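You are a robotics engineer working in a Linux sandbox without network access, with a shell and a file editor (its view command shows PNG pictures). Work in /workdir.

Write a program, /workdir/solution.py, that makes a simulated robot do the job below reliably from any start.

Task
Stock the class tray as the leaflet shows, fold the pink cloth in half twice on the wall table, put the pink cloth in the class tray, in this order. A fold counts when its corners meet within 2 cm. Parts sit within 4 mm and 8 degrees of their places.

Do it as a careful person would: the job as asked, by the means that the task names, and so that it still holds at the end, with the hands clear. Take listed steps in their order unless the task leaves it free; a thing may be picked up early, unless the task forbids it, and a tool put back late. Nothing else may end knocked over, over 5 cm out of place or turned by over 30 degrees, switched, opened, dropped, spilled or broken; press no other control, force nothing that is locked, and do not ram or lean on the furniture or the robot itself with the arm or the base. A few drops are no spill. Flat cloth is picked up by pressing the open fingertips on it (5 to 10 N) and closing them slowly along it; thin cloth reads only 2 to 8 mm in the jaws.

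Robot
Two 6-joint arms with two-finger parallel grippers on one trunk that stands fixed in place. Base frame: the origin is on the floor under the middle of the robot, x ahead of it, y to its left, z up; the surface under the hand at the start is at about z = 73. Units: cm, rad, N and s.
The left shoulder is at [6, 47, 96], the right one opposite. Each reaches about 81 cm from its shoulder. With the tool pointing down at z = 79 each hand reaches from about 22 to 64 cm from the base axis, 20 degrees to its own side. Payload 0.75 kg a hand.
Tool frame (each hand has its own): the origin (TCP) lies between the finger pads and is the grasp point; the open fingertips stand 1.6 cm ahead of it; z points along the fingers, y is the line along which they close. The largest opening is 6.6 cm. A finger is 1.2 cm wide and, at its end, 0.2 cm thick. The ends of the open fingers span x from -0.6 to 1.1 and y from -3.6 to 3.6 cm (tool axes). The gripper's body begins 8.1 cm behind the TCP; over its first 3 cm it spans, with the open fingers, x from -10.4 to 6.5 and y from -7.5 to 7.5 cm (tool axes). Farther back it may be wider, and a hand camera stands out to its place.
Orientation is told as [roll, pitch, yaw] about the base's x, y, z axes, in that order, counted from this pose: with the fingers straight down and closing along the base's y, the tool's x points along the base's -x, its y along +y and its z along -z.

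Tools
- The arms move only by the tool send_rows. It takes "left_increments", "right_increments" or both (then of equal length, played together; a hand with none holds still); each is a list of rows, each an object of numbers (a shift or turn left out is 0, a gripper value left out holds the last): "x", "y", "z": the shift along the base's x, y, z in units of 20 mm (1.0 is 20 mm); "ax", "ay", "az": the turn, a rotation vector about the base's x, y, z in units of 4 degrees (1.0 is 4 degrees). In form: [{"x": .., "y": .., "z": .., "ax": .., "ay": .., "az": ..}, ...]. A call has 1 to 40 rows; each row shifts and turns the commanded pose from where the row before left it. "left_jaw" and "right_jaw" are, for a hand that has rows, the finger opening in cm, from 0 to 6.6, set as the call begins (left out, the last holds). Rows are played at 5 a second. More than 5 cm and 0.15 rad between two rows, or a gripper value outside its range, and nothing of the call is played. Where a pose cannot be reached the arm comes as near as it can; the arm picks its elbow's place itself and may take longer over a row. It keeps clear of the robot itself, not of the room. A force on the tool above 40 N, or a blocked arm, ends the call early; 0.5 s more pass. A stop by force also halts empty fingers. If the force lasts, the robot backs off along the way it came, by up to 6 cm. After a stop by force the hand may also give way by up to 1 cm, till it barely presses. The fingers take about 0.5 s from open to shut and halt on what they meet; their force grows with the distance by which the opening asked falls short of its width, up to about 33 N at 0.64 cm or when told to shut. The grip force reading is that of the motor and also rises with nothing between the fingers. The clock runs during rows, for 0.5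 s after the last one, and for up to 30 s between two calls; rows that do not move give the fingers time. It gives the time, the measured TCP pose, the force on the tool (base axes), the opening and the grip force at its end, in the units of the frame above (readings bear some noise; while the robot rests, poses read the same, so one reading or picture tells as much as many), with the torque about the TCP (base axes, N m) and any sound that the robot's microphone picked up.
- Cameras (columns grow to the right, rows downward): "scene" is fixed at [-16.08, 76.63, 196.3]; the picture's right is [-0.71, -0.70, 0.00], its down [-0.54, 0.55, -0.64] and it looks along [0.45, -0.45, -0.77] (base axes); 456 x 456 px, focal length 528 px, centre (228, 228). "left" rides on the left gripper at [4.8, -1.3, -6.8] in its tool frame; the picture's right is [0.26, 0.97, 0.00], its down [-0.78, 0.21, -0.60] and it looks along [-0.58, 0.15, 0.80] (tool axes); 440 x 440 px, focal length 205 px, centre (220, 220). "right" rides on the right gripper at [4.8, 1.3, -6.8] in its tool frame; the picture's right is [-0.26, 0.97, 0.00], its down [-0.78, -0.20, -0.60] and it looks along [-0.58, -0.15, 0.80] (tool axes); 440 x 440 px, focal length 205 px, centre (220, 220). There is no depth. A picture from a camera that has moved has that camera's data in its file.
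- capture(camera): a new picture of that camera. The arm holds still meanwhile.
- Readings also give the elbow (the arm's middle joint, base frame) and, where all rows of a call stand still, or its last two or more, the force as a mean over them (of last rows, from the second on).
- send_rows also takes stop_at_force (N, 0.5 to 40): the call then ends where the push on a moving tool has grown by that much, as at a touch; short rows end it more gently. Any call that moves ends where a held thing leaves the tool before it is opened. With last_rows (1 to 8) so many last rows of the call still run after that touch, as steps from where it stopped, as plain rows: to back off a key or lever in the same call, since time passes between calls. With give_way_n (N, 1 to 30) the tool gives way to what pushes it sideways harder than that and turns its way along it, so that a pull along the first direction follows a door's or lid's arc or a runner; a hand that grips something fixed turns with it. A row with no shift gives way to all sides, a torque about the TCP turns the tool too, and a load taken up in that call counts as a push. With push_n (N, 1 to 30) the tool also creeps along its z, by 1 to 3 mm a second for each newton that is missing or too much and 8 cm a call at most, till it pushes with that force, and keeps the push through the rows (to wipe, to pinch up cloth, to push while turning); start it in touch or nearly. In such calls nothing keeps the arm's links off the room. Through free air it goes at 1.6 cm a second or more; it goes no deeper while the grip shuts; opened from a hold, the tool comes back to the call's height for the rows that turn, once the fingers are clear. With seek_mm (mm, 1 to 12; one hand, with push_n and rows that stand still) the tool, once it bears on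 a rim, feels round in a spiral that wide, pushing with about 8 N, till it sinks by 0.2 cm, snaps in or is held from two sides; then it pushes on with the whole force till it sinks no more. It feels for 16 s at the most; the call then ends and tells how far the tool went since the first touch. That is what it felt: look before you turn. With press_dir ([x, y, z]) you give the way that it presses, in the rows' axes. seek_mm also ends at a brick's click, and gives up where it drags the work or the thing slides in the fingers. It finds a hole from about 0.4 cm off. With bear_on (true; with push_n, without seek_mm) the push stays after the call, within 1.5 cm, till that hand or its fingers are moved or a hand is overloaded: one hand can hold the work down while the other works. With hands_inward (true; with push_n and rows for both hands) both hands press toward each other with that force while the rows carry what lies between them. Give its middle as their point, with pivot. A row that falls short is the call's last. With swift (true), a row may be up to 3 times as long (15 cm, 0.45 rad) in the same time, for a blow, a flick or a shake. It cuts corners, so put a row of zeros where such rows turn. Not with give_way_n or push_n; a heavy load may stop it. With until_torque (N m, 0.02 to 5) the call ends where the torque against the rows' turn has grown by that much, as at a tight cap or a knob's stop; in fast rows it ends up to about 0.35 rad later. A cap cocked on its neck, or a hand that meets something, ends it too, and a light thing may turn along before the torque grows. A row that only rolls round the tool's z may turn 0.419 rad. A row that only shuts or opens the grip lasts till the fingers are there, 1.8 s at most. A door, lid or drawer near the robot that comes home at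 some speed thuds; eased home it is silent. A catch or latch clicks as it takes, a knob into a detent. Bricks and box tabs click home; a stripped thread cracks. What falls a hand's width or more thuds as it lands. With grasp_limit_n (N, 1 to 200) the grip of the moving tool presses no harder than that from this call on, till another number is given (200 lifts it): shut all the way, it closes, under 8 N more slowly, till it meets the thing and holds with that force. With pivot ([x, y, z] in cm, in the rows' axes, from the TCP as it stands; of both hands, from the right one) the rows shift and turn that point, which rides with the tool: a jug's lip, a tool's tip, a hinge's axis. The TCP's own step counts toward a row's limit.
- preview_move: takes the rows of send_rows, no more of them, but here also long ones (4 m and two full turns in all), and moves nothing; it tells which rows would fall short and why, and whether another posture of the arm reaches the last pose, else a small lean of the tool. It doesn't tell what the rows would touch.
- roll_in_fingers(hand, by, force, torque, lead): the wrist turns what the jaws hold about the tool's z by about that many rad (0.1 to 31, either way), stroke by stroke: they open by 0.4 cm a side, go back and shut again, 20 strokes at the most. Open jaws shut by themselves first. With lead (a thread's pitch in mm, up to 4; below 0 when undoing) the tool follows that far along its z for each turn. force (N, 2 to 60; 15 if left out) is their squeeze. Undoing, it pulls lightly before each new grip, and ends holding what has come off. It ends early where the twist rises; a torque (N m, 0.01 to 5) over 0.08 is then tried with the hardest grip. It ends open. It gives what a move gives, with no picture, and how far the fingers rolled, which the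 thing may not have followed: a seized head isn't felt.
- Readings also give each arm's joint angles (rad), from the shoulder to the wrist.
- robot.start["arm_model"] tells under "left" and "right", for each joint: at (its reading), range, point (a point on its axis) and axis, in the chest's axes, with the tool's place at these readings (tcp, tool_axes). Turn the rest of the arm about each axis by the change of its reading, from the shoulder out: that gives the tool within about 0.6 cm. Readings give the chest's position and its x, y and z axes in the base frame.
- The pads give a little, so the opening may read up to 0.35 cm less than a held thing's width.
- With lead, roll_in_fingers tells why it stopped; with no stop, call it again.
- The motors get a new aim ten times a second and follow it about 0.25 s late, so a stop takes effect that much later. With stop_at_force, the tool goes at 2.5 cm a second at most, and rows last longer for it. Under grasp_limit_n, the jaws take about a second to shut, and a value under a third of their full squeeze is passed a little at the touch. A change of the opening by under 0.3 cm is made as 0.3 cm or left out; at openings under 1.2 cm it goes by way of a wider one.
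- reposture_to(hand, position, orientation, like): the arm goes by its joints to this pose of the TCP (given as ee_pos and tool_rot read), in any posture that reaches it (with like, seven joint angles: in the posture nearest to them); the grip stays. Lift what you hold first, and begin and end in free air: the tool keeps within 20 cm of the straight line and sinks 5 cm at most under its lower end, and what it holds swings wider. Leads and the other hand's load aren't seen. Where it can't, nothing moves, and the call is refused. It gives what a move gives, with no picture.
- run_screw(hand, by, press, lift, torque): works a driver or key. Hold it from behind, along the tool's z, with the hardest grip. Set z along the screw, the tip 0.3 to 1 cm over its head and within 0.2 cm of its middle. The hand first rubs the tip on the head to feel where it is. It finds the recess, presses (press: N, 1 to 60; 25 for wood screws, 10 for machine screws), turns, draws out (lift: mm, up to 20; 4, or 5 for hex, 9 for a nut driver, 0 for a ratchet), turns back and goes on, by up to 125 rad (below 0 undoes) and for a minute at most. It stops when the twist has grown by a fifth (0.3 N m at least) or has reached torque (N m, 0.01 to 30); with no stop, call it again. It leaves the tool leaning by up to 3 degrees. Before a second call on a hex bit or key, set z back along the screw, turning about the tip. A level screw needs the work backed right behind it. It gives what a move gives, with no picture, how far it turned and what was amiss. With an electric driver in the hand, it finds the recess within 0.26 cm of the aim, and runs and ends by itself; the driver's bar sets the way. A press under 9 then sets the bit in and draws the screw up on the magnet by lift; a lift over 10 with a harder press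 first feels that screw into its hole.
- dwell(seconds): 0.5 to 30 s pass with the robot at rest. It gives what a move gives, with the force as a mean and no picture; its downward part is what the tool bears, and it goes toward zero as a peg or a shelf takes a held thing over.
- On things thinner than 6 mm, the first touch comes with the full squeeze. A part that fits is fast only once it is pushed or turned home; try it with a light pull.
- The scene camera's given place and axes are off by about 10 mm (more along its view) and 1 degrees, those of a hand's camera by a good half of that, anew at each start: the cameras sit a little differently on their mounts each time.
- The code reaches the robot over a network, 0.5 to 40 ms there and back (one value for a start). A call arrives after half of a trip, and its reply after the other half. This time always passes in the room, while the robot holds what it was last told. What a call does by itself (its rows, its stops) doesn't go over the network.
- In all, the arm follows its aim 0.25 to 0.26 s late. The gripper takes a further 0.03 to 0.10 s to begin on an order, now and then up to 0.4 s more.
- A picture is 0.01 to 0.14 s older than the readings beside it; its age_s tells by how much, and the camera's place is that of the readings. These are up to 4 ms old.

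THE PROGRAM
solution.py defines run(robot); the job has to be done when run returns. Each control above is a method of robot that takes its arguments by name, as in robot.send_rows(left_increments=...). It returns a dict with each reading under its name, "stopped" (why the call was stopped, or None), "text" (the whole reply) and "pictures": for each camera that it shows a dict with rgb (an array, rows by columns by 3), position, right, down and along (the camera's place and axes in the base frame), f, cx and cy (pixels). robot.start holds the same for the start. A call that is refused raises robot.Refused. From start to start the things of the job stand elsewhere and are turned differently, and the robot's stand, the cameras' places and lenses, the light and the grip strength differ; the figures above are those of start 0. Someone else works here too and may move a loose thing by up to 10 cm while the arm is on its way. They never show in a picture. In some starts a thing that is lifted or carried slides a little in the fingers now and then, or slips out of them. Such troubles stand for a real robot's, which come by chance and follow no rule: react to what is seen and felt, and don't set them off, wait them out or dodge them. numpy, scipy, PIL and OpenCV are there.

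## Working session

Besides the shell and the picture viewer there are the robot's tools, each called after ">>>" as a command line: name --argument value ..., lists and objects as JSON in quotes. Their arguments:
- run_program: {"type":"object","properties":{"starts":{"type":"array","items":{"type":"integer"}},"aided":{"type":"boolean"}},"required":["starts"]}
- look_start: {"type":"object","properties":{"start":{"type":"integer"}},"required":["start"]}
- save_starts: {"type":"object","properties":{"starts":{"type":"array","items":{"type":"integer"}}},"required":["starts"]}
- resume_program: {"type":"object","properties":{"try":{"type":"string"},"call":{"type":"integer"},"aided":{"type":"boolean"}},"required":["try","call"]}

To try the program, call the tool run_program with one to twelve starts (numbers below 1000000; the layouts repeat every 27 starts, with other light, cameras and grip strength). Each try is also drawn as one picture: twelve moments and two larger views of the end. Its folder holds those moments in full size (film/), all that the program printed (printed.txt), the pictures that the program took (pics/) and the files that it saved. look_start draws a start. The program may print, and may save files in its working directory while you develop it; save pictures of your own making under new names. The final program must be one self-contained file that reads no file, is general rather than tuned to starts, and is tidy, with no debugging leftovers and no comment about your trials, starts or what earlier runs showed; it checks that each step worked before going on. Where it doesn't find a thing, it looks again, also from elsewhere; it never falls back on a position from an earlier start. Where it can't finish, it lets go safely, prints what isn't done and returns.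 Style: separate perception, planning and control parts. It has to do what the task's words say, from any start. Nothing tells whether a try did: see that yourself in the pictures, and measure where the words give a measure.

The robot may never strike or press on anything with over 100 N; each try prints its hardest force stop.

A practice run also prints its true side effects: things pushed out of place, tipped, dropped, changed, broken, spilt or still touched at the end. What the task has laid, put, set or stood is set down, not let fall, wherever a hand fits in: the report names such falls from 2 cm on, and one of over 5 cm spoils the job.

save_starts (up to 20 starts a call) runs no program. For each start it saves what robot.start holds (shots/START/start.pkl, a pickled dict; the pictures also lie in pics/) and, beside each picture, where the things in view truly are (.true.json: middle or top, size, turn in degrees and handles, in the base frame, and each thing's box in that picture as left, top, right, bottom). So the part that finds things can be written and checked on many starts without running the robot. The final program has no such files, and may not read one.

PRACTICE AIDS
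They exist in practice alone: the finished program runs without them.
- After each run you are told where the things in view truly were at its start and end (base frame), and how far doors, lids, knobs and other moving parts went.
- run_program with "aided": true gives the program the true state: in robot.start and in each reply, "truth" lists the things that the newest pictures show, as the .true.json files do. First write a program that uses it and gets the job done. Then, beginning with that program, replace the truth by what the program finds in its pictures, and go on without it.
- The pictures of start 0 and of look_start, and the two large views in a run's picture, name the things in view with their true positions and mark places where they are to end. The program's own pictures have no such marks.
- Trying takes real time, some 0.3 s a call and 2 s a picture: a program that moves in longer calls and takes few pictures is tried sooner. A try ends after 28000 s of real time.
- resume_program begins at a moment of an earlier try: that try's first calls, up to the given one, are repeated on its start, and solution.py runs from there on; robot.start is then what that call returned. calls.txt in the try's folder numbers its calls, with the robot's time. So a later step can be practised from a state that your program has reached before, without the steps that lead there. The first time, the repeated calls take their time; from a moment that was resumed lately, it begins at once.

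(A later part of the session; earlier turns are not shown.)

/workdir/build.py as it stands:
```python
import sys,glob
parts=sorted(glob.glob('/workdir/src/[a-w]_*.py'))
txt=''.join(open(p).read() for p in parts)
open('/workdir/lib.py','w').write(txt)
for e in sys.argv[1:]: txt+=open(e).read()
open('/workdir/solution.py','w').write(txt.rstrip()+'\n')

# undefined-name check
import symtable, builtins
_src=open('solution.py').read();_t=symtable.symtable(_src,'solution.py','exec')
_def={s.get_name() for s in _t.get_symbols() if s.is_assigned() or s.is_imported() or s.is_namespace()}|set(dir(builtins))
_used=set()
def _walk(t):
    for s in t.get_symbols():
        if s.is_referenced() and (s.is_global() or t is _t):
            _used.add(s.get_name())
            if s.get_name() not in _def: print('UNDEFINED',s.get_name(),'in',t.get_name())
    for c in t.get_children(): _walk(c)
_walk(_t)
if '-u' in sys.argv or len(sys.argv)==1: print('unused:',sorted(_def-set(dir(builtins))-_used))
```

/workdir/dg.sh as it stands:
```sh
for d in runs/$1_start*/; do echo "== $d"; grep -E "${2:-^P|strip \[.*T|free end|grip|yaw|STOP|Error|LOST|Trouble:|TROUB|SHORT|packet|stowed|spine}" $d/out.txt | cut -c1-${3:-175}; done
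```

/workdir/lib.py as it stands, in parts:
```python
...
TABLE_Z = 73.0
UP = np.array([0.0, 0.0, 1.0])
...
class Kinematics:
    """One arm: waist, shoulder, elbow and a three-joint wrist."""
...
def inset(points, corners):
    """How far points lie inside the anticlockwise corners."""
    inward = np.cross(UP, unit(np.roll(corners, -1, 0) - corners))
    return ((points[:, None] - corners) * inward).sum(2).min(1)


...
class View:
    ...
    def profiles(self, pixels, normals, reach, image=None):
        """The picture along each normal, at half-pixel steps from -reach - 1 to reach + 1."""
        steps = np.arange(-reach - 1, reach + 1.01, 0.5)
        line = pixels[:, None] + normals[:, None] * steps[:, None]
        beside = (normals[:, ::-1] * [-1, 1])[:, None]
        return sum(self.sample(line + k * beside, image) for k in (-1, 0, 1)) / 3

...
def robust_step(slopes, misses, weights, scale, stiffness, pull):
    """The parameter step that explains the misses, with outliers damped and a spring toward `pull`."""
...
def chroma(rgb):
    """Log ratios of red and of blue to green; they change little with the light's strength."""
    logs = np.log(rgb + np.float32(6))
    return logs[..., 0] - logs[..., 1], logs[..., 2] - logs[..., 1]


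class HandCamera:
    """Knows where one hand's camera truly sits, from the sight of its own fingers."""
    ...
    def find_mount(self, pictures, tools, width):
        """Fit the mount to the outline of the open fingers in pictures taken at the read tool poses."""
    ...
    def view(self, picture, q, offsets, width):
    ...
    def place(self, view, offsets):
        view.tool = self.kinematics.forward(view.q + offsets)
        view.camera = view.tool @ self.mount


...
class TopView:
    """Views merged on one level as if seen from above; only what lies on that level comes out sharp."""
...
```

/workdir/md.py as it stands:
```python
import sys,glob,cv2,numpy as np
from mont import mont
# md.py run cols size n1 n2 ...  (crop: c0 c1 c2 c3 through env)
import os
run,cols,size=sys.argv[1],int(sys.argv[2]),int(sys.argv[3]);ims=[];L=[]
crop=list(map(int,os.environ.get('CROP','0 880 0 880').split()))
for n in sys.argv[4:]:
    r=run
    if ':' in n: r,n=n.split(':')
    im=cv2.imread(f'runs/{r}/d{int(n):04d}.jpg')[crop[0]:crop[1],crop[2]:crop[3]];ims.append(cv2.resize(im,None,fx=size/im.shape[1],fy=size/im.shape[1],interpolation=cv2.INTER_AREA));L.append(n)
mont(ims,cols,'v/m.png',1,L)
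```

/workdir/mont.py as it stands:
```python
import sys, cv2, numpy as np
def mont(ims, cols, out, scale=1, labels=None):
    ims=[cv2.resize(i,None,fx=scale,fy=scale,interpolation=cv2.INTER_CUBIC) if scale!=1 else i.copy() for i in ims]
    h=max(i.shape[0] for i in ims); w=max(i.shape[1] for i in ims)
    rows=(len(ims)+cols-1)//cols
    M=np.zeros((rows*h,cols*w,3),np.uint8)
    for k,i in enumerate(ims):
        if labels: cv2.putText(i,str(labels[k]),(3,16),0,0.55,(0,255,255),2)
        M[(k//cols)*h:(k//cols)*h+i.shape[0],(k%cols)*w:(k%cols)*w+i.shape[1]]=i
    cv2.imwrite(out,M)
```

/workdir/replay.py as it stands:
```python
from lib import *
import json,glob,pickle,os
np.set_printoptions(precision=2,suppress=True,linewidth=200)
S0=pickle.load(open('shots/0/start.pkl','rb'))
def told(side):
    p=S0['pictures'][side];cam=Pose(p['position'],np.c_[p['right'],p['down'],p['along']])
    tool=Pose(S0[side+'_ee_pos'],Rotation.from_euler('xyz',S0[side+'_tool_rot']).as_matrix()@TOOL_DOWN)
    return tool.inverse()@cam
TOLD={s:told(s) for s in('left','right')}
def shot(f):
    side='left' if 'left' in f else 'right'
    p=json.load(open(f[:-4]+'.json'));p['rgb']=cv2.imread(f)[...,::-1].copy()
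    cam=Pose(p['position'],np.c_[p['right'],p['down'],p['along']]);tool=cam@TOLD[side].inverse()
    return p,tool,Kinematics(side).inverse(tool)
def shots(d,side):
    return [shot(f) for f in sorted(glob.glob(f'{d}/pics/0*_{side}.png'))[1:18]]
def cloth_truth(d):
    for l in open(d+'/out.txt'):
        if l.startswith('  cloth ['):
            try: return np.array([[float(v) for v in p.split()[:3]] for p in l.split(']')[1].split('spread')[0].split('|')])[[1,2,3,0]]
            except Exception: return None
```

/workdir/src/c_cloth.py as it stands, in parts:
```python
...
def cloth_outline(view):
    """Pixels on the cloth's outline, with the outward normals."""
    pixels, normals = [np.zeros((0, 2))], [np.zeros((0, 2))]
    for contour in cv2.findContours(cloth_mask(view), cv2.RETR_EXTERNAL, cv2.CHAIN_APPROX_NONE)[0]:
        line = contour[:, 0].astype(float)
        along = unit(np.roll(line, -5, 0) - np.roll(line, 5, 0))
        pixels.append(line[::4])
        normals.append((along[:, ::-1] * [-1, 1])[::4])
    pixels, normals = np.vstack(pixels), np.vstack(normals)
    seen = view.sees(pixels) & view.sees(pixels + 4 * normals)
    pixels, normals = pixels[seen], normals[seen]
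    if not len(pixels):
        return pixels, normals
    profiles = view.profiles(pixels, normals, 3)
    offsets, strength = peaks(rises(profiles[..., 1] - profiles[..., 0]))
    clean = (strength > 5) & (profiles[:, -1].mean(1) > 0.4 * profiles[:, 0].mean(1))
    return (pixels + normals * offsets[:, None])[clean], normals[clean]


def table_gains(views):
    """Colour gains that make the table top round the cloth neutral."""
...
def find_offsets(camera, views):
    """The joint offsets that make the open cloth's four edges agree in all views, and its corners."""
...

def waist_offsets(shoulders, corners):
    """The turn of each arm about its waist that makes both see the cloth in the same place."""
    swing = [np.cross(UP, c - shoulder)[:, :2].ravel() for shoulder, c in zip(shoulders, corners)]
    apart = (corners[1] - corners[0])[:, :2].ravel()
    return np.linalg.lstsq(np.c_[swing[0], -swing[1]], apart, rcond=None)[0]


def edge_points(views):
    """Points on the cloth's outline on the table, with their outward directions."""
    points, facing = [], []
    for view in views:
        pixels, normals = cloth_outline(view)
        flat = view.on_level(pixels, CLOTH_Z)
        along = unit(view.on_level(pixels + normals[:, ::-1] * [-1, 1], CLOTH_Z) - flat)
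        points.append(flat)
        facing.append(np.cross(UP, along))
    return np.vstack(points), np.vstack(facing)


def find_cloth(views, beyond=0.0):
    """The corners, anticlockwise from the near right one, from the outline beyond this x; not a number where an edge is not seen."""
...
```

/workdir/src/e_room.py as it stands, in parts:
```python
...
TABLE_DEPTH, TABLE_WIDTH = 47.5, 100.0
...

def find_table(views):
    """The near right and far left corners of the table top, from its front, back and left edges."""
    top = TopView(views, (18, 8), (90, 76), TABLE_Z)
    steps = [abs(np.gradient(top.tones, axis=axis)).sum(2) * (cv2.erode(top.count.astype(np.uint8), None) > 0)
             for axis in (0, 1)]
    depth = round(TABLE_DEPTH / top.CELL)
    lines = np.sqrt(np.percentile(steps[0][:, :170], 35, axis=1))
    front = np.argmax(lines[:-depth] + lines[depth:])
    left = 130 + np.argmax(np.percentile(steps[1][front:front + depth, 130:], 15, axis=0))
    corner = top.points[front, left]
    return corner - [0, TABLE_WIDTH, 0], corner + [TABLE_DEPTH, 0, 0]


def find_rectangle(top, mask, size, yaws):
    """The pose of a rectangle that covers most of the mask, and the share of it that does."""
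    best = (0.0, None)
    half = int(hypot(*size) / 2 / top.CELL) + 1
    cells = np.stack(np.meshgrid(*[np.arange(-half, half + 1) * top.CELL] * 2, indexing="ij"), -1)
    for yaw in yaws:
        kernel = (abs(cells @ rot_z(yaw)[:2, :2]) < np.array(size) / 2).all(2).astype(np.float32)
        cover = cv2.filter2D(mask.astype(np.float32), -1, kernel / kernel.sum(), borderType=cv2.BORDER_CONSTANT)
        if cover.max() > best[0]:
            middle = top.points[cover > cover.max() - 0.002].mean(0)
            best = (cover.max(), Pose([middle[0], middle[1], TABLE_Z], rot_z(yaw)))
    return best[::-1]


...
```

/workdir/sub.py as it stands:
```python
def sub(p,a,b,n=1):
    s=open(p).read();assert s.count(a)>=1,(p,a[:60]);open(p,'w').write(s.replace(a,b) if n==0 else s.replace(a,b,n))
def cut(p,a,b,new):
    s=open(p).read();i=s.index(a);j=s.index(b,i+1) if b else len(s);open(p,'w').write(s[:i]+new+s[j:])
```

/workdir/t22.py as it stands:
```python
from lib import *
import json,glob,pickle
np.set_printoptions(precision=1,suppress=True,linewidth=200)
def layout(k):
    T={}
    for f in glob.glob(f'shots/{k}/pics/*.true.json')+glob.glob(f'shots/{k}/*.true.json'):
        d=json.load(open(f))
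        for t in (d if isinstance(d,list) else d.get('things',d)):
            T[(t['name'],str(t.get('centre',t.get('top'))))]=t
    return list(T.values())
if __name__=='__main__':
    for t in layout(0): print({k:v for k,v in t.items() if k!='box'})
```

```bash
cd /workdir && cat sub.py && python - <<'E'
from sub import *
sub('src/c_cloth.py','''    clean = (strength > 5) & (profiles[:, -1].mean(1) > 0.4 * profiles[:, 0].mean(1))
''','''    inside, outside = profiles[:, 0], profiles[:, -1]
    clean = (strength > 5) & (outside.mean(1) > 0.4 * inside.mean(1)) & (chroma(outside)[0] < 0.62 * chroma(inside)[0])
''')
cut('src/c_cloth.py','def waist_offsets','def edge_points','''def waist_offsets(shoulders, corners):
    """The turn of each arm about its waist that makes both see the cloth in the same place, and how far they still differ."""
    left, right = corners
    right = min((np.roll(right, k, 0) for k in range(4)), key=lambda c: norm(c - left))
    swing = np.transpose([way * np.cross(UP, c - shoulder)[:, :2].ravel() for way, shoulder, c in zip((1, -1), shoulders, (left, right))])
    apart = (right - left)[:, :2].ravel()
    turns = robust_step(swing, apart, np.ones(8), 0.2, [1.0, 1.0], np.zeros(2))
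    return turns, abs(apart - swing @ turns).max()


''')
cut('src/e_room.py','def find_table','def find_rectangle','''def find_table(views, cloth):
    """The near right and far left corners of the table top, from its front edge and its left edge."""
    top = TopView(views, (20, -20), (88, 76), TABLE_Z)
    xs, ys = top.points[:, 0, 0], top.points[0, :, 1]
    bare = (cv2.erode(top.count.astype(np.uint8), None) > 0) & (inset(top.points.reshape(-1, 3), cloth) < -0.3).reshape(top.count.shape)
    steps = [abs(np.gradient(top.tones, axis=axis)).sum(2) * bare for axis in (0, 1)]
    front = np.argmax(np.percentile(steps[0][:, ys < 42], 45, axis=1) * (xs < cloth[:, 0].min() + 1))
    depth = slice(front, front + round(TABLE_DEPTH / top.CELL))
    left = np.argmax(np.percentile(steps[1][depth], 15, axis=0) * (ys > cloth[:, 1].max() + 15))
    corner = top.points[front, left]
    return corner - [0, TABLE_WIDTH, 0], corner + [TABLE_DEPTH, 0, 0]


''')
E
cat > t42.py <<'E'
from replay import *
from t22 import layout
import sys,time
np.set_printoptions(precision=2,suppress=True,linewidth=200)
ds={}
for d in sorted(glob.glob('runs/*_start*')):
    if int(d[5:8])>=int(os.environ.get('FROM',44)) and len(glob.glob(d+'/pics/0[0-6]*_left.png'))>=18 and os.path.exists(d+'/pics/005_left.png'): ds[d.split('start')[1]]=d
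def room(d):
    cams=[];V=[];C=[];O=[];SH=[]
    for side in('left','right'):
        sh=shots(d,side);SH.append(sh);sh=sh[:7];cam=HandCamera(Kinematics(side))
        cam.find_mount([s[0] for s in sh],[s[1] for s in sh],6.6)
        cam.gains=table_gains([cam.view(p,q,np.zeros(6),6.6) for p,_,q in sh])
        views=[cam.view(p,q,np.zeros(6),6.6) for p,_,q in sh]
        o,c,s=find_offsets(cam,views);cams.append(cam);V.append(views);C.append(c);O.append(o)
    turns,miss=waist_offsets([c.kinematics.shoulder for c in cams],C)
    for cam,t,o,vs in zip(cams,turns,O,V):
        o[0]=t*cam.kinematics.sign
        for v in vs: cam.place(v,o)
    pv=[cams[0].view(p,q,O[0],6.6) for p,_,q in SH[0][7:17]]
    tv=[cams[1].view(p,q,O[1],6.6) for p,_,q in SH[1][7:9]]
    return V,pv,tv,miss,O
if __name__=='__main__':
  for no,d in list(ds.items())[int(sys.argv[1])::2]:
    V,pv,tv,miss,O=room(d)
    cl=find_cloth(V[0]+V[1]);T=layout(int(no)%27);tb=[t for t in T if 'wall table' in t['name']][0]['top']
    tc=cloth_truth(d)
    low,high=find_table(pv+V[0]+V[1],cl)
    print(d[5:],f'miss {miss:.2f}','cloth err',None if tc is None else round(float(abs(cl-tc)[:,:2].max()),2),'table err',low[:2]-[tb[0]-23.75,tb[1]-50],flush=True)
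E
python build.py >/dev/null; export OMP_NUM_THREADS=1; (python t42.py 0 > o0.txt 2>&1 &  python t42.py 1 > o1.txt 2>&1; wait); cat o0.txt o1.txt
```

```text
def sub(p,a,b,n=1):
    s=open(p).read();assert s.count(a)>=1,(p,a[:60]);open(p,'w').write(s.replace(a,b) if n==0 else s.replace(a,b,n))
def cut(p,a,b,new):
    s=open(p).read();i=s.index(a);j=s.index(b,i+1) if b else len(s);open(p,'w').write(s[:i]+new+s[j:])
056_start0 miss 0.17 cloth err None table err [-0.25 -0.2 ]
063_start270 miss 0.36 cloth err 0.22 table err [-0.25 -0.  ]
068_start272 miss 0.32 cloth err 0.78 table err [-0.25  0.6 ]
061_start274 miss 0.13 cloth err 0.53 table err [-0.45 -0.2 ]
068_start277 miss 0.17 cloth err 0.91 table err [-0.15 -0.6 ]
060_start279 miss 0.37 cloth err 0.91 table err [-0.35 -0.6 ]
067_start281 miss 0.32 cloth err 0.4 table err [-0.35  0.2 ]
068_start320 miss 0.34 cloth err 0.58 table err [-0.35 -0.2 ]
056_start11 miss 0.17 cloth err None table err [-0.35  0.2 ]
060_start271 miss 0.21 cloth err 0.42 table err [-0.25 -0.  ]
063_start273 miss 0.13 cloth err 0.44 table err [-0.55 -0.  ]
Traceback (most recent call last):
  File "/workdir/t42.py", line 26, in <module>
    cl=find_cloth(V[0]+V[1]);T=layout(int(no)%27);tb=[t for t in T if 'wall table' in t['name']][0]['top']
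                                                     ~~~~~~~~~~~~~~~~~~~~~~~~~~~~~~~~~~~~~~~~~~~^^^
IndexError: list index out of range
```

```bash
cd /workdir && grep -h "^room" runs/06[3-8]_start*/out.txt | awk '{print $3,$4,$5}' | tr '\n' ';'; python - <<'E'
from sub import *
sub('t42.py',"tb=[t for t in T if 'wall table' in t['name']][0]['top']","tb=([t['top'] for t in T if 'wall table' in t['name']]+[[23.75,50]])[0]")
E
export OMP_NUM_THREADS=1; python t42.py 1
```

```text
[ 32. -39.2;[ 27.8 -40.6;[ 26.8 -39.8;[ 32.4 -35.;[ 31.8 -39.4;[ 27.8 -40.6;[ 27. -39.8;[ 26.6 -39.6;[ 32.4 -34.8;[ 32. -39.4;[ 27.8 -40.6;[ 26.8 -39.8;[ 26.8 -39.8;[ 32.4 -35.;[ 32. -39.6;[ 27.8 -40.6;[ 26.8 -39.8;[ 26.8 -39.6;[ 32.4 -35.;[ 32. -39.4;[ 27.8 -40.6;[ 26.8 -39.8;[ 26.8 -39.6;[ 32.4 -34.8;[ 18.6 -62.;056_start11 miss 0.17 cloth err None table err [-0.35  0.2 ]
060_start271 miss 0.21 cloth err 0.42 table err [-0.25 -0.  ]
063_start273 miss 0.13 cloth err 0.44 table err [-0.55 -0.  ]
058_start275 miss 0.08 cloth err 0.28 table err [ 32.2 -40. ]
058_start278 miss 0.44 cloth err 0.28 table err [ 0.15 -0.  ]
068_start293 miss 0.68 cloth err 0.43 table err [ 0.05 -0.2 ]
068_start292 miss 0.54 cloth err 0.42 table err [-0.55  0.4 ]
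```

```bash
cd /workdir && for r in 067 068; do sh dg.sh $r "^P.*(closed|done|shut)|free end|grip|strip \[.*T|P pinch" 200 | grep -v "^P.*f1"; done | sed 's/ 73\.[0-9]//g'
```

```text
== runs/067_start272/
P pinch 3.20 [ 2.3 -1.   2.3 -1.3]
  131 strip [  nan   nan 62.91  1.96 63.4  15.46   nan   nan] T 63.2 14.8 | 29.8 15.6 71.8 | 30.1 15.3 71.5 | 62.8 14.5 spread 33.4
  133 strip [28.68  1.5  62.92  1.53 63.35 15.59 29.83 16.16] T 63.2 14.8 | 29.8 15.6 71.8 | 30.1 15.3 71.5 | 62.8 14.5 spread 33.4
P 143 shut 31.1 -0.8 0.2 | -2.4 -0.8 2.8 | -2.3 -0.9 2.2 | 30.6 -1.1 0.1 spread 33.6 0.21 tip [-0.95 -2.48  0.83]
  grip 0.52 [ 1.88 -8.83  0.  ]
  146 free end [  nan   nan 53.73  3.83   nan   nan   nan   nan] T 53.2 17.6 | 45.7 14.1 84.4 | 45.9 13.3 84.5 | 52.8 17.3 spread 14.1
P 148 closed 0.5 0.6 0.1 | -0.8 -1.1 2.8 | 0.1 -1.6 2.9 | 0.1 0.2 0.1 spread 3.6 0.21 tip [-1.44 -3.13  1.33]
P 157 done 0.4 1.0 0.2 | 0.3 0.1 0.3 | 0.7 -0.5 0.5 | 0.0 0.6 0.1 spread 1.6 1.49 tip [-1.04  1.26 10.62]
== runs/067_start277/
P pinch 3.20 [ 2.2 -1.1  2.2 -1.2]
  127 strip [  nan   nan 58.05  2.26 58.6  15.22   nan   nan] T 58.1 15.9 | 24.4 16.0 72.0 | 25.2 15.3 71.1 | 57.8 15.5 spread 33.7
  129 strip [24.85  1.85 58.03  1.45 58.56 15.29 24.8  16.06] T 58.0 15.9 | 24.4 16.0 72.0 | 25.2 15.3 71.1 | 57.7 15.4 spread 33.6
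P 139 shut 30.1 0.3 0.2 | -3.0 0.0 3.0 | -1.8 -1.8 1.4 | 29.8 -0.1 0.1 spread 33.2 0.20 tip [-0.67 -2.7   1.03]
  grip 1.63 [ 0.77 -8.78  0.  ]
  142 free end [  nan   nan 52.62  1.52 52.69 15.85   nan   nan] T 52.3 16.4 | 45.5 15.0 84.7 | 45.3 13.3 82.8 | 52.0 15.9 spread 13.4
P 144 closed -0.8 1.0 0.1 | -1.8 0.4 3.1 | -1.9 -1.6 1.8 | -1.0 0.5 -0.0 spread 3.3 0.20 tip [-2.37 -3.01  1.29]
P 153 done -0.7 1.0 -0.0 | -0.4 1.2 0.2 | -0.5 -0.3 1.2 | -1.0 0.5 -0.0 spread 1.8 1.48 tip [-2.4   1.06 10.65]
== runs/067_start281/
P pinch 3.20 [ 2.4 -1.4  2.2 -1.4]
  108 strip [  nan   nan 57.28  2.29 58.11 15.49   nan   nan] T 58.3 15.1 | 24.6 16.4 72.2 | 24.9 16.0 71.6 | 57.8 14.6 spread 33.7
  110 strip [23.72  3.48 57.24  1.05 58.11 15.61 24.51 17.15] T 58.3 15.1 | 24.6 16.4 72.2 | 24.9 16.0 71.6 | 57.8 14.6 spread 33.7
P 120 shut 31.4 -1.5 0.1 | -2.2 -1.1 2.8 | -2.1 -1.4 2.0 | 30.9 -1.9 0.1 spread 33.7 0.20 tip [-0.9  -2.7   0.97]
  grip 0.68 [ 1.72 -9.39  0.  ]
  123 free end [  nan   nan 52.69  2.68 52.6  17.16   nan   nan] T 53.0 16.8 | 45.8 14.7 84.4 | 45.9 13.8 84.4 | 52.5 16.3 spread 13.7
P 125 closed 0.5 -0.3 -0.0 | -0.3 -1.2 2.7 | 0.5 -1.7 2.4 | 0.0 -0.8 -0.0 spread 3.0 0.20 tip [-1.37 -3.1   1.18]
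P 134 done 0.7 -0.5 -0.0 | 0.8 -0.4 0.1 | 1.2 -1.1 0.7 | 0.2 -0.9 -0.0 spread 1.2 1.50 tip [-1.26  1.31 10.32]
== runs/067_start292/
P pinch 3.20 [ 1.9 -1.4  1.9 -1.4]
  107 strip [  nan   nan 57.31  1.07 57.8  15.9    nan   nan] T 58.2 15.2 | 25.3 15.7 71.3 | 25.9 10.3 72.0 | 57.7 14.6 spread 33.0
  109 strip [23.97  2.42 57.35  0.98 57.85 16.05 24.87 16.14] T 58.2 15.2 | 25.3 15.7 71.3 | 25.9 10.3 72.0 | 57.7 14.6 spread 33.0
P 119 shut 31.3 -0.2 0.1 | -0.4 -1.9 1.7 | -0.9 -5.4 -0.8 | 30.9 -0.9 0.1 spread 32.6 0.20 tip [-0.78 -2.76  1.16]
  grip 0.45 [ 1.95 -8.92  0.  ]
  122 free end [  nan   nan 53.94  2.47 53.63 17.1    nan   nan] T 53.9 16.8 | 45.4 13.0 82.9 | 37.2 8.9 75.0 | 53.4 16.2 spread 18.6
P 124 closed 0.8 -0.3 -0.0 | -0.6 -2.7 1.9 | -10.5 -4.6 1.3 | 0.2 -0.9 -0.0 spread 12.2 0.20 tip [-1.24 -3.29  1.11]
P 133 done 0.8 0.2 -0.0 | 0.5 -0.9 0.9 | -10.5 -3.9 0.8 | 0.2 -0.4 -0.0 spread 12.0 1.48 tip [-0.73  1.71 10.24]
== runs/067_start293/
P pinch 3.20 [ 2.  -1.3  2.1 -1.1]
  130 strip [  nan   nan 63.8   0.16 63.87 14.19   nan   nan] T 64.1 13.6 | 30.3 16.7 72.9 | 29.3 13.6 72.2 | 62.5 14.1 spread 34.8
  132 strip [29.67  1.7  63.9   1.15 63.77 14.46 29.32 17.22] T 64.1 13.6 | 30.3 16.7 72.9 | 29.3 13.6 72.3 | 62.5 14.1 spread 34.8
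P 142 shut 31.6 -2.9 0.1 | -1.4 -0.5 2.6 | -3.1 -3.1 -0.6 | 30.1 -2.5 0.1 spread 34.7 0.16 tip [-0.55 -2.46  0.95]
  grip 1.83 [ 0.57 -9.87  0.  ]
  145 free end [  nan   nan 55.25  3.68 53.75 16.15   nan   nan] T 53.6 16.3 | 44.8 15.8 83.6 | 39.3 1.7 75.2 | 51.7 16.3 spread 20.5
P 147 closed -0.4 0.8 -0.0 | -2.4 -1.6 2.8 | -10.2 -13.9 1.4 | -2.3 0.3 -0.0 spread 17.7 0.13 tip [-2.08 -3.27  1.2 ]
P 156 done -0.4 0.9 -0.0 | -0.6 -1.0 0.1 | -10.4 -13.8 0.7 | -2.4 0.3 -0.0 spread 17.8 1.54 tip [-1.87  0.8  10.5 ]
== runs/068_start272/
P pinch 3.20 [ 2.5 -1.   2.2 -1.1]
  136 strip [29.9   2.7  64.09  1.34 64.62 15.28 30.39 16.36] T 64.5 14.3 | 30.8 15.9 | 30.8 15.7 72.8 | 64.0 14.3 spread 33.7
  141 strip [28.95  2.56 63.73  0.93 63.88 14.91 30.02 16.22] T 63.7 14.2 | 30.0 15.9 72.7 | 30.1 15.6 72.4 | 63.2 14.1 spread 33.7
  146 strip [28.31  2.41 62.88  0.88 63.28 14.74 29.29 16.17] T 63.1 14.0 | 29.6 15.7 72.1 | 29.8 15.4 71.7 | 62.6 14.0 spread 33.6
P 156 shut 31.0 -1.6 0.2 | -2.2 -0.7 3.1 | -2.0 -0.8 2.4 | 30.5 -1.6 0.1 spread 33.3 0.19 tip [-0.37 -2.67  0.95]
  grip 1.65 [ 0.75 -8.74  0.  ]
  159 free end [  nan   nan 52.85  4.1    nan   nan   nan   nan] T 53.1 17.6 | 45.8 14.4 84.8 | 45.8 13.4 84.9 | 52.7 17.5 spread 14.4
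P 161 closed 0.2 1.4 0.2 | -0.8 -0.8 2.7 | -0.7 -1.2 3.1 | -0.2 1.3 0.1 spread 4.0 0.19 tip [-2.41 -3.17  1.24]
P 170 done 0.0 2.6 0.2 | 0.0 1.2 0.3 | 0.3 0.7 0.6 | -0.5 2.5 0.1 spread 2.0 1.49 tip [-2.19  1.4  10.43]
== runs/068_start277/
P pinch 3.20 [ 2.1 -1.1  2.6 -2. ]
  132 strip [25.64  2.24 58.83  0.73 59.67 15.31 25.12 16.29] T 59.1 15.6 | 25.3 16.1 | 24.9 14.4 72.5 | 58.2 15.3 spread 34.2
P 142 shut 31.2 -0.1 0.2 | -2.2 -0.5 2.8 | -2.8 -1.4 1.5 | 30.3 -0.4 0.1 spread 34.0 0.20 tip [-0.46 -2.71  0.85]
  grip 1.52 [ 0.88 -9.12  0.  ]
  145 free end [  nan   nan 53.19  2.43 52.96 16.73   nan   nan] T 52.5 17.2 | 44.8 15.0 84.3 | 45.3 13.1 84.1 | 51.6 16.8 spread 13.7
P 147 closed -0.9 1.0 0.1 | -2.4 -0.1 2.9 | -0.8 -1.3 2.2 | -1.7 0.5 -0.0 spread 3.4 0.20 tip [-2.11 -3.02  1.17]
P 156 done -0.9 0.8 0.1 | -1.7 0.9 0.2 | -0.4 -0.8 0.4 | -1.7 0.4 -0.0 spread 2.1 1.48 tip [-2.22  1.07 10.31]
== runs/068_start281/
P pinch 3.20 [ 1.9 -1.5  1.9 -1.5]
  112 strip [24.05  2.36 57.58  1.27 58.35 15.35 24.53 16.6 ] T 58.6 14.9 | 24.8 16.2 72.5 | 24.9 15.6 72.1 | 58.1 14.5 spread 33.8
P 122 shut 31.7 -1.1 0.2 | -1.6 -0.6 3.0 | -1.7 -1.1 2.4 | 31.2 -1.4 0.1 spread 33.5 0.20 tip [-0.42 -2.63  0.97]
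  grip 1.15 [ 1.25 -9.39  0.  ]
  125 free end [  nan   nan 52.65  2.42 52.36 16.79   nan   nan] T 52.7 16.4 | 45.7 14.6 84.5 | 45.9 13.6 84.6 | 52.3 16.1 spread 13.6
P 127 closed 0.4 -0.3 0.1 | -1.1 -0.9 3.0 | -0.1 -1.6 2.9 | -0.1 -0.7 -0.0 spread 3.3 0.20 tip [-1.86 -3.1   1.27]
P 136 done 0.3 -0.3 0.1 | 0.2 0.0 0.1 | 0.7 -0.6 0.5 | -0.1 -0.6 -0.0 spread 0.9 1.50 tip [-1.67  1.32 10.55]
== runs/068_start292/
P pinch 3.20 [ 1.8 -1.2  2.1 -1.4]
  113 strip [24.58  2.39 59.08  1.33 58.69 15.31 24.78 16.16] T 59.5 13.3 | 25.7 16.1 | 25.5 15.5 72.7 | 58.6 14.3 spread 34.1
  118 strip [24.11  2.28 59.25  0.96 58.27 15.09 24.77 16.06] T 59.1 13.4 | 25.3 16.0 72.8 | 25.1 15.5 72.4 | 58.2 14.4 spread 34.1
  123 strip [23.53  2.71 58.02  0.46 58.03 14.84 24.5  15.97] T 58.6 13.3 | 24.8 15.9 72.7 | 25.0 15.4 71.5 | 57.7 14.3 spread 33.9
P 133 shut 31.7 -2.1 0.1 | -1.8 -0.4 3.3 | -2.1 -0.6 2.4 | 30.8 -1.1 0.1 spread 33.9 0.17 tip [-0.45 -2.69  1.01]
  grip 1.15 [ 1.25 -8.71  0.  ]
  136 free end [  nan   nan 53.12  2.82 53.49 16.36   nan   nan] T 53.9 15.2 | 46.1 14.1 84.8 | 46.1 12.9 85.1 | 52.8 16.2 spread 14.5
P 138 closed 0.7 -1.1 -0.0 | -0.4 -0.7 2.9 | 0.4 -1.3 3.3 | -0.4 -0.1 -0.0 spread 3.6 0.17 tip [-1.92 -3.04  1.18]
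P 147 done 0.8 -1.1 -0.0 | 0.9 0.2 -0.0 | 1.4 -0.3 0.7 | -0.4 -0.1 -0.0 spread 1.9 1.48 tip [-1.61  1.34 10.72]
== runs/068_start293/
P pinch 3.20 [ 1.8 -1.6  2.9 -0.7]
  134 strip [30.85  3.18 63.67  1.05 64.99 14.59 30.51 16.81] T 64.7 14.2 | 31.0 16.4 | 30.7 16.0 72.8 | 64.1 14.3 spread 34.0
  139 strip [30.3   2.31 63.54  1.07 64.58 14.41 30.44 16.58] T 64.3 14.2 | 30.8 16.4 | 30.5 16.0 72.7 | 63.7 14.2 spread 33.9
  144 strip [29.57  2.02 62.85  0.88 64.   14.14 30.29 16.48] T 63.7 13.9 | 30.2 16.3 72.6 | 30.1 15.9 72.1 | 63.1 14.0 spread 33.7
  149 strip [29.2   2.04 62.54  0.63 63.7  13.98 30.17 16.43] T 63.4 13.7 | 30.0 16.3 72.3 | 30.0 15.9 71.7 | 62.8 13.8 spread 33.5
P 159 shut 30.9 -2.1 0.1 | -2.4 -0.3 3.0 | -2.4 -0.5 2.4 | 30.3 -2.0 0.1 spread 33.5 0.20 tip [-0.36 -2.65  0.91]
  grip 1.16 [ 1.24 -9.    0.  ]
  162 free end [  nan   nan 53.17  2.94   nan   nan   nan   nan] T 53.1 16.8 | 45.2 14.7 84.7 | 45.2 13.8 84.9 | 52.5 16.8 spread 14.5
P 164 closed 0.2 1.3 0.1 | -1.5 -0.6 3.1 | -0.6 -1.2 3.1 | -0.5 1.3 0.1 spread 4.0 0.18 tip [-1.87 -2.96  1.2 ]
P 173 done 0.3 1.3 0.1 | -0.4 0.5 0.4 | 0.6 -0.4 0.8 | -0.4 1.3 0.1 spread 2.1 1.48 tip [-1.73  1.08 10.48]
== runs/068_start320/
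P pinch 3.20 [-0.6 -1.  -0.7 -2.3]
  112 strip [15.97  3.26 47.81  5.49 47.76 18.59 18.26 16.52] T 49.3 20.0 | 19.2 16.5 65.8 | 20.2 3.0 70.3 | 47.0 18.5 spread 33.8
  117 strip [14.87  2.68 46.85  5.43 46.93 18.7  16.64 15.69] T 48.4 20.0 | 17.3 16.2 67.9 | 19.4 3.2 72.9 | 46.0 18.4 spread 33.5
  122 strip [14.84  2.49 46.83  5.45 46.89 18.79 16.63 15.3 ] T 48.4 20.0 | 17.3 15.1 67.5 | 19.6 3.2 | 46.0 18.4 spread 33.3
  127 strip [14.81  2.37 46.74  5.48 46.91 18.83 16.6  15.19] T 48.4 20.0 | 17.3 14.9 67.5 | 19.6 3.1 | 46.0 18.4 spread 33.4
P 139 shut 29.7 5.4 0.1 | -1.4 0.1 -5.4 | 0.9 -11.5 0.3 | 27.3 3.8 0.2 spread 33.4 0.00 tip [-1.42  1.34 11.43]
```

```bash
cd /workdir && python md.py 068_start272 3 480 159 068_start293:162 068_start281:125 161 170 068_start281:136; sh dg.sh 068 "grab|stowed|packet size|clear|^P.*(spine|stow)" 230 | sed 's/array//g' | head -50
```

```text
== runs/068_start272/
  grab [(([ 0.77, -0.51,  0.29]), 0.23, 0), (([0.51, 0.42, 0.24]), 0.21, 0)]
packet size [0.29 0.78]
  clear 1.34 [ 1.31  1.17  0.87 -1.1   0.92  0.18]
P 186 spine 15.6 7.5 0.1 | 15.8 6.1 0.2 | 16.0 5.6 0.5 | 15.1 7.4 -0.0 spread 2.1 0.38 tip [ 3.1  -0.48  3.27]
P 189 stow 2.1 11.3 1.8 | 0.4 11.2 2.0 | 0.2 8.6 2.2 | 1.9 11.3 2.3 spread 3.3 0.38 tip [-0.86 10.22 17.55]
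P 192 stow 2.1 8.9 0.3 | 0.4 8.7 0.3 | 1.6 7.7 0.3 | 2.1 8.6 0.4 spread 1.7 0.38 tip [ 0.41 -6.09  1.57]
stowed [-11.69  -9.78   1.28  -7.28  -2.28   9.67 -15.35   6.91]
== runs/068_start277/
  grab [(([ 0.67, -0.23, -0.01]), 0.2, 0), (([0.45, 0.76, 0.17]), 0.2, 0)]
packet size [-0.16  0.18]
  clear 1.81 [ 1.28  1.06  1.1  -1.16  0.86  0.25]
P 172 spine 14.8 9.6 -0.0 | 14.3 9.6 0.1 | 15.2 8.2 0.5 | 14.0 9.1 -0.0 spread 1.7 0.27 tip [2.08 0.29 1.31]
P 175 stow 6.7 13.0 2.7 | 6.7 12.9 2.8 | 6.2 11.8 3.1 | 6.4 13.1 3.4 spread 1.4 0.27 tip [ 0.5  10.95 17.91]
P 178 stow 6.6 9.1 0.4 | 6.3 9.0 0.3 | 5.8 7.8 0.3 | 6.4 8.6 0.5 spread 1.5 0.27 tip [-0.27 -6.22  1.47]
stowed [-12.92  -8.86   1.38  -8.48   0.81   8.72 -13.47   8.02]
== runs/068_start281/
  grab [(([ 0.27, -0.12, -0.07]), 0.18, 0), (([ 0.48,  0.86, -0.1 ]), 0.18, 1)]
packet size [0.58 0.23]
  clear 1.51 [ 1.31  1.1   1.   -1.11  0.9   0.2 ]
P 152 spine 17.5 7.1 0.1 | 17.5 7.3 0.2 | 17.8 7.0 0.5 | 17.1 6.7 -0.0 spread 0.9 0.24 tip [2.18 0.44 1.66]
P 155 stow 3.6 12.1 1.8 | 4.2 10.8 2.1 | 4.3 10.4 2.5 | 3.7 12.3 2.5 spread 2.0 0.24 tip [-0.17 10.96 18.71]
P 158 stow 5.4 9.3 0.4 | 4.5 8.7 0.2 | 4.5 7.9 0.2 | 5.2 9.2 0.5 spread 1.7 0.24 tip [ 0.08 -6.31  1.49]
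stowed [-12.51  -8.75   1.42  -6.66  -0.02  10.02 -14.28   9.1 ]
== runs/068_start292/
  grab [(([ 0.23, -0.05, -0.04]), 0.25, 0), (([ 0.37,  0.47, -0.24]), 0.2, 1)]
packet size [0.8  0.35]
  clear 1.80 [ 1.29  1.16  0.89 -1.07  0.92  0.13]
P 163 spine 18.0 4.6 -0.0 | 18.3 5.9 -0.0 | 18.7 5.4 0.7 | 16.9 5.6 -0.0 spread 1.9 0.00 tip [2.32 1.11 3.32]
  clear 2.20 [ 1.27  1.16  0.88 -1.11  0.89  0.16]
P 184 spine 16.6 4.5 -0.0 | 16.9 5.8 -0.0 | 17.3 5.3 0.7 | 15.5 5.5 -0.0 spread 1.9 0.00 tip [1.16 0.35 5.3 ]
  clear 2.17 [ 1.27  1.16  0.88 -1.11  0.89  0.16]
P 204 spine 16.6 4.5 -0.0 | 16.9 5.8 -0.0 | 17.3 5.3 0.7 | 15.5 5.5 -0.0 spread 1.9 0.00 tip [1.62 0.57 6.14]
P 217 stow 7.2 38.6 -0.1 | 7.5 39.9 -0.1 | 7.9 39.4 0.6 | 6.1 39.6 -0.1 spread 1.9 6.61 tip [ 0.89 11.16 18.92]
P 220 stow 7.2 38.6 -0.1 | 7.5 39.9 -0.1 | 7.9 39.4 0.6 | 6.1 39.6 -0.1 spread 1.9 6.33 tip [ 0.14 -5.57  3.33]
== runs/068_start293/
  grab [(([ 0.28, -0.29, -0.26]), 0.23, 0), (([0.79, 0.69, 0.61]), 0.2, 6)]
packet size [0.75 0.85]
  clear 1.59 [ 1.31  1.13  0.94 -1.09  0.91  0.17]
P 189 spine 16.5 6.6 -0.0 | 16.4 5.8 0.2 | 16.4 5.4 0.5 | 15.9 6.6 -0.0 spread 1.4 0.26 tip [1.93 0.72 1.36]
P 192 stow 3.9 13.0 3.0 | 3.0 12.3 3.0 | 3.7 11.9 3.5 | 3.8 13.1 3.5 spread 1.2 0.26 tip [ 0.5  10.92 19.  ]
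P 195 stow 4.2 9.1 0.6 | 3.6 9.0 0.5 | 4.1 7.6 0.5 | 4.0 8.9 0.8 spread 1.5 0.26 tip [-0.09 -6.27  1.41]
stowed [-12.84  -9.84   1.2   -7.6   -1.47   9.18 -15.97   7.75]
== runs/068_start320/
  grab [(([ 0.66, -0.56, -0.12]), 0.2, 0), (([0.6 , 0.87, 0.02]), 0.16, 0)]
```

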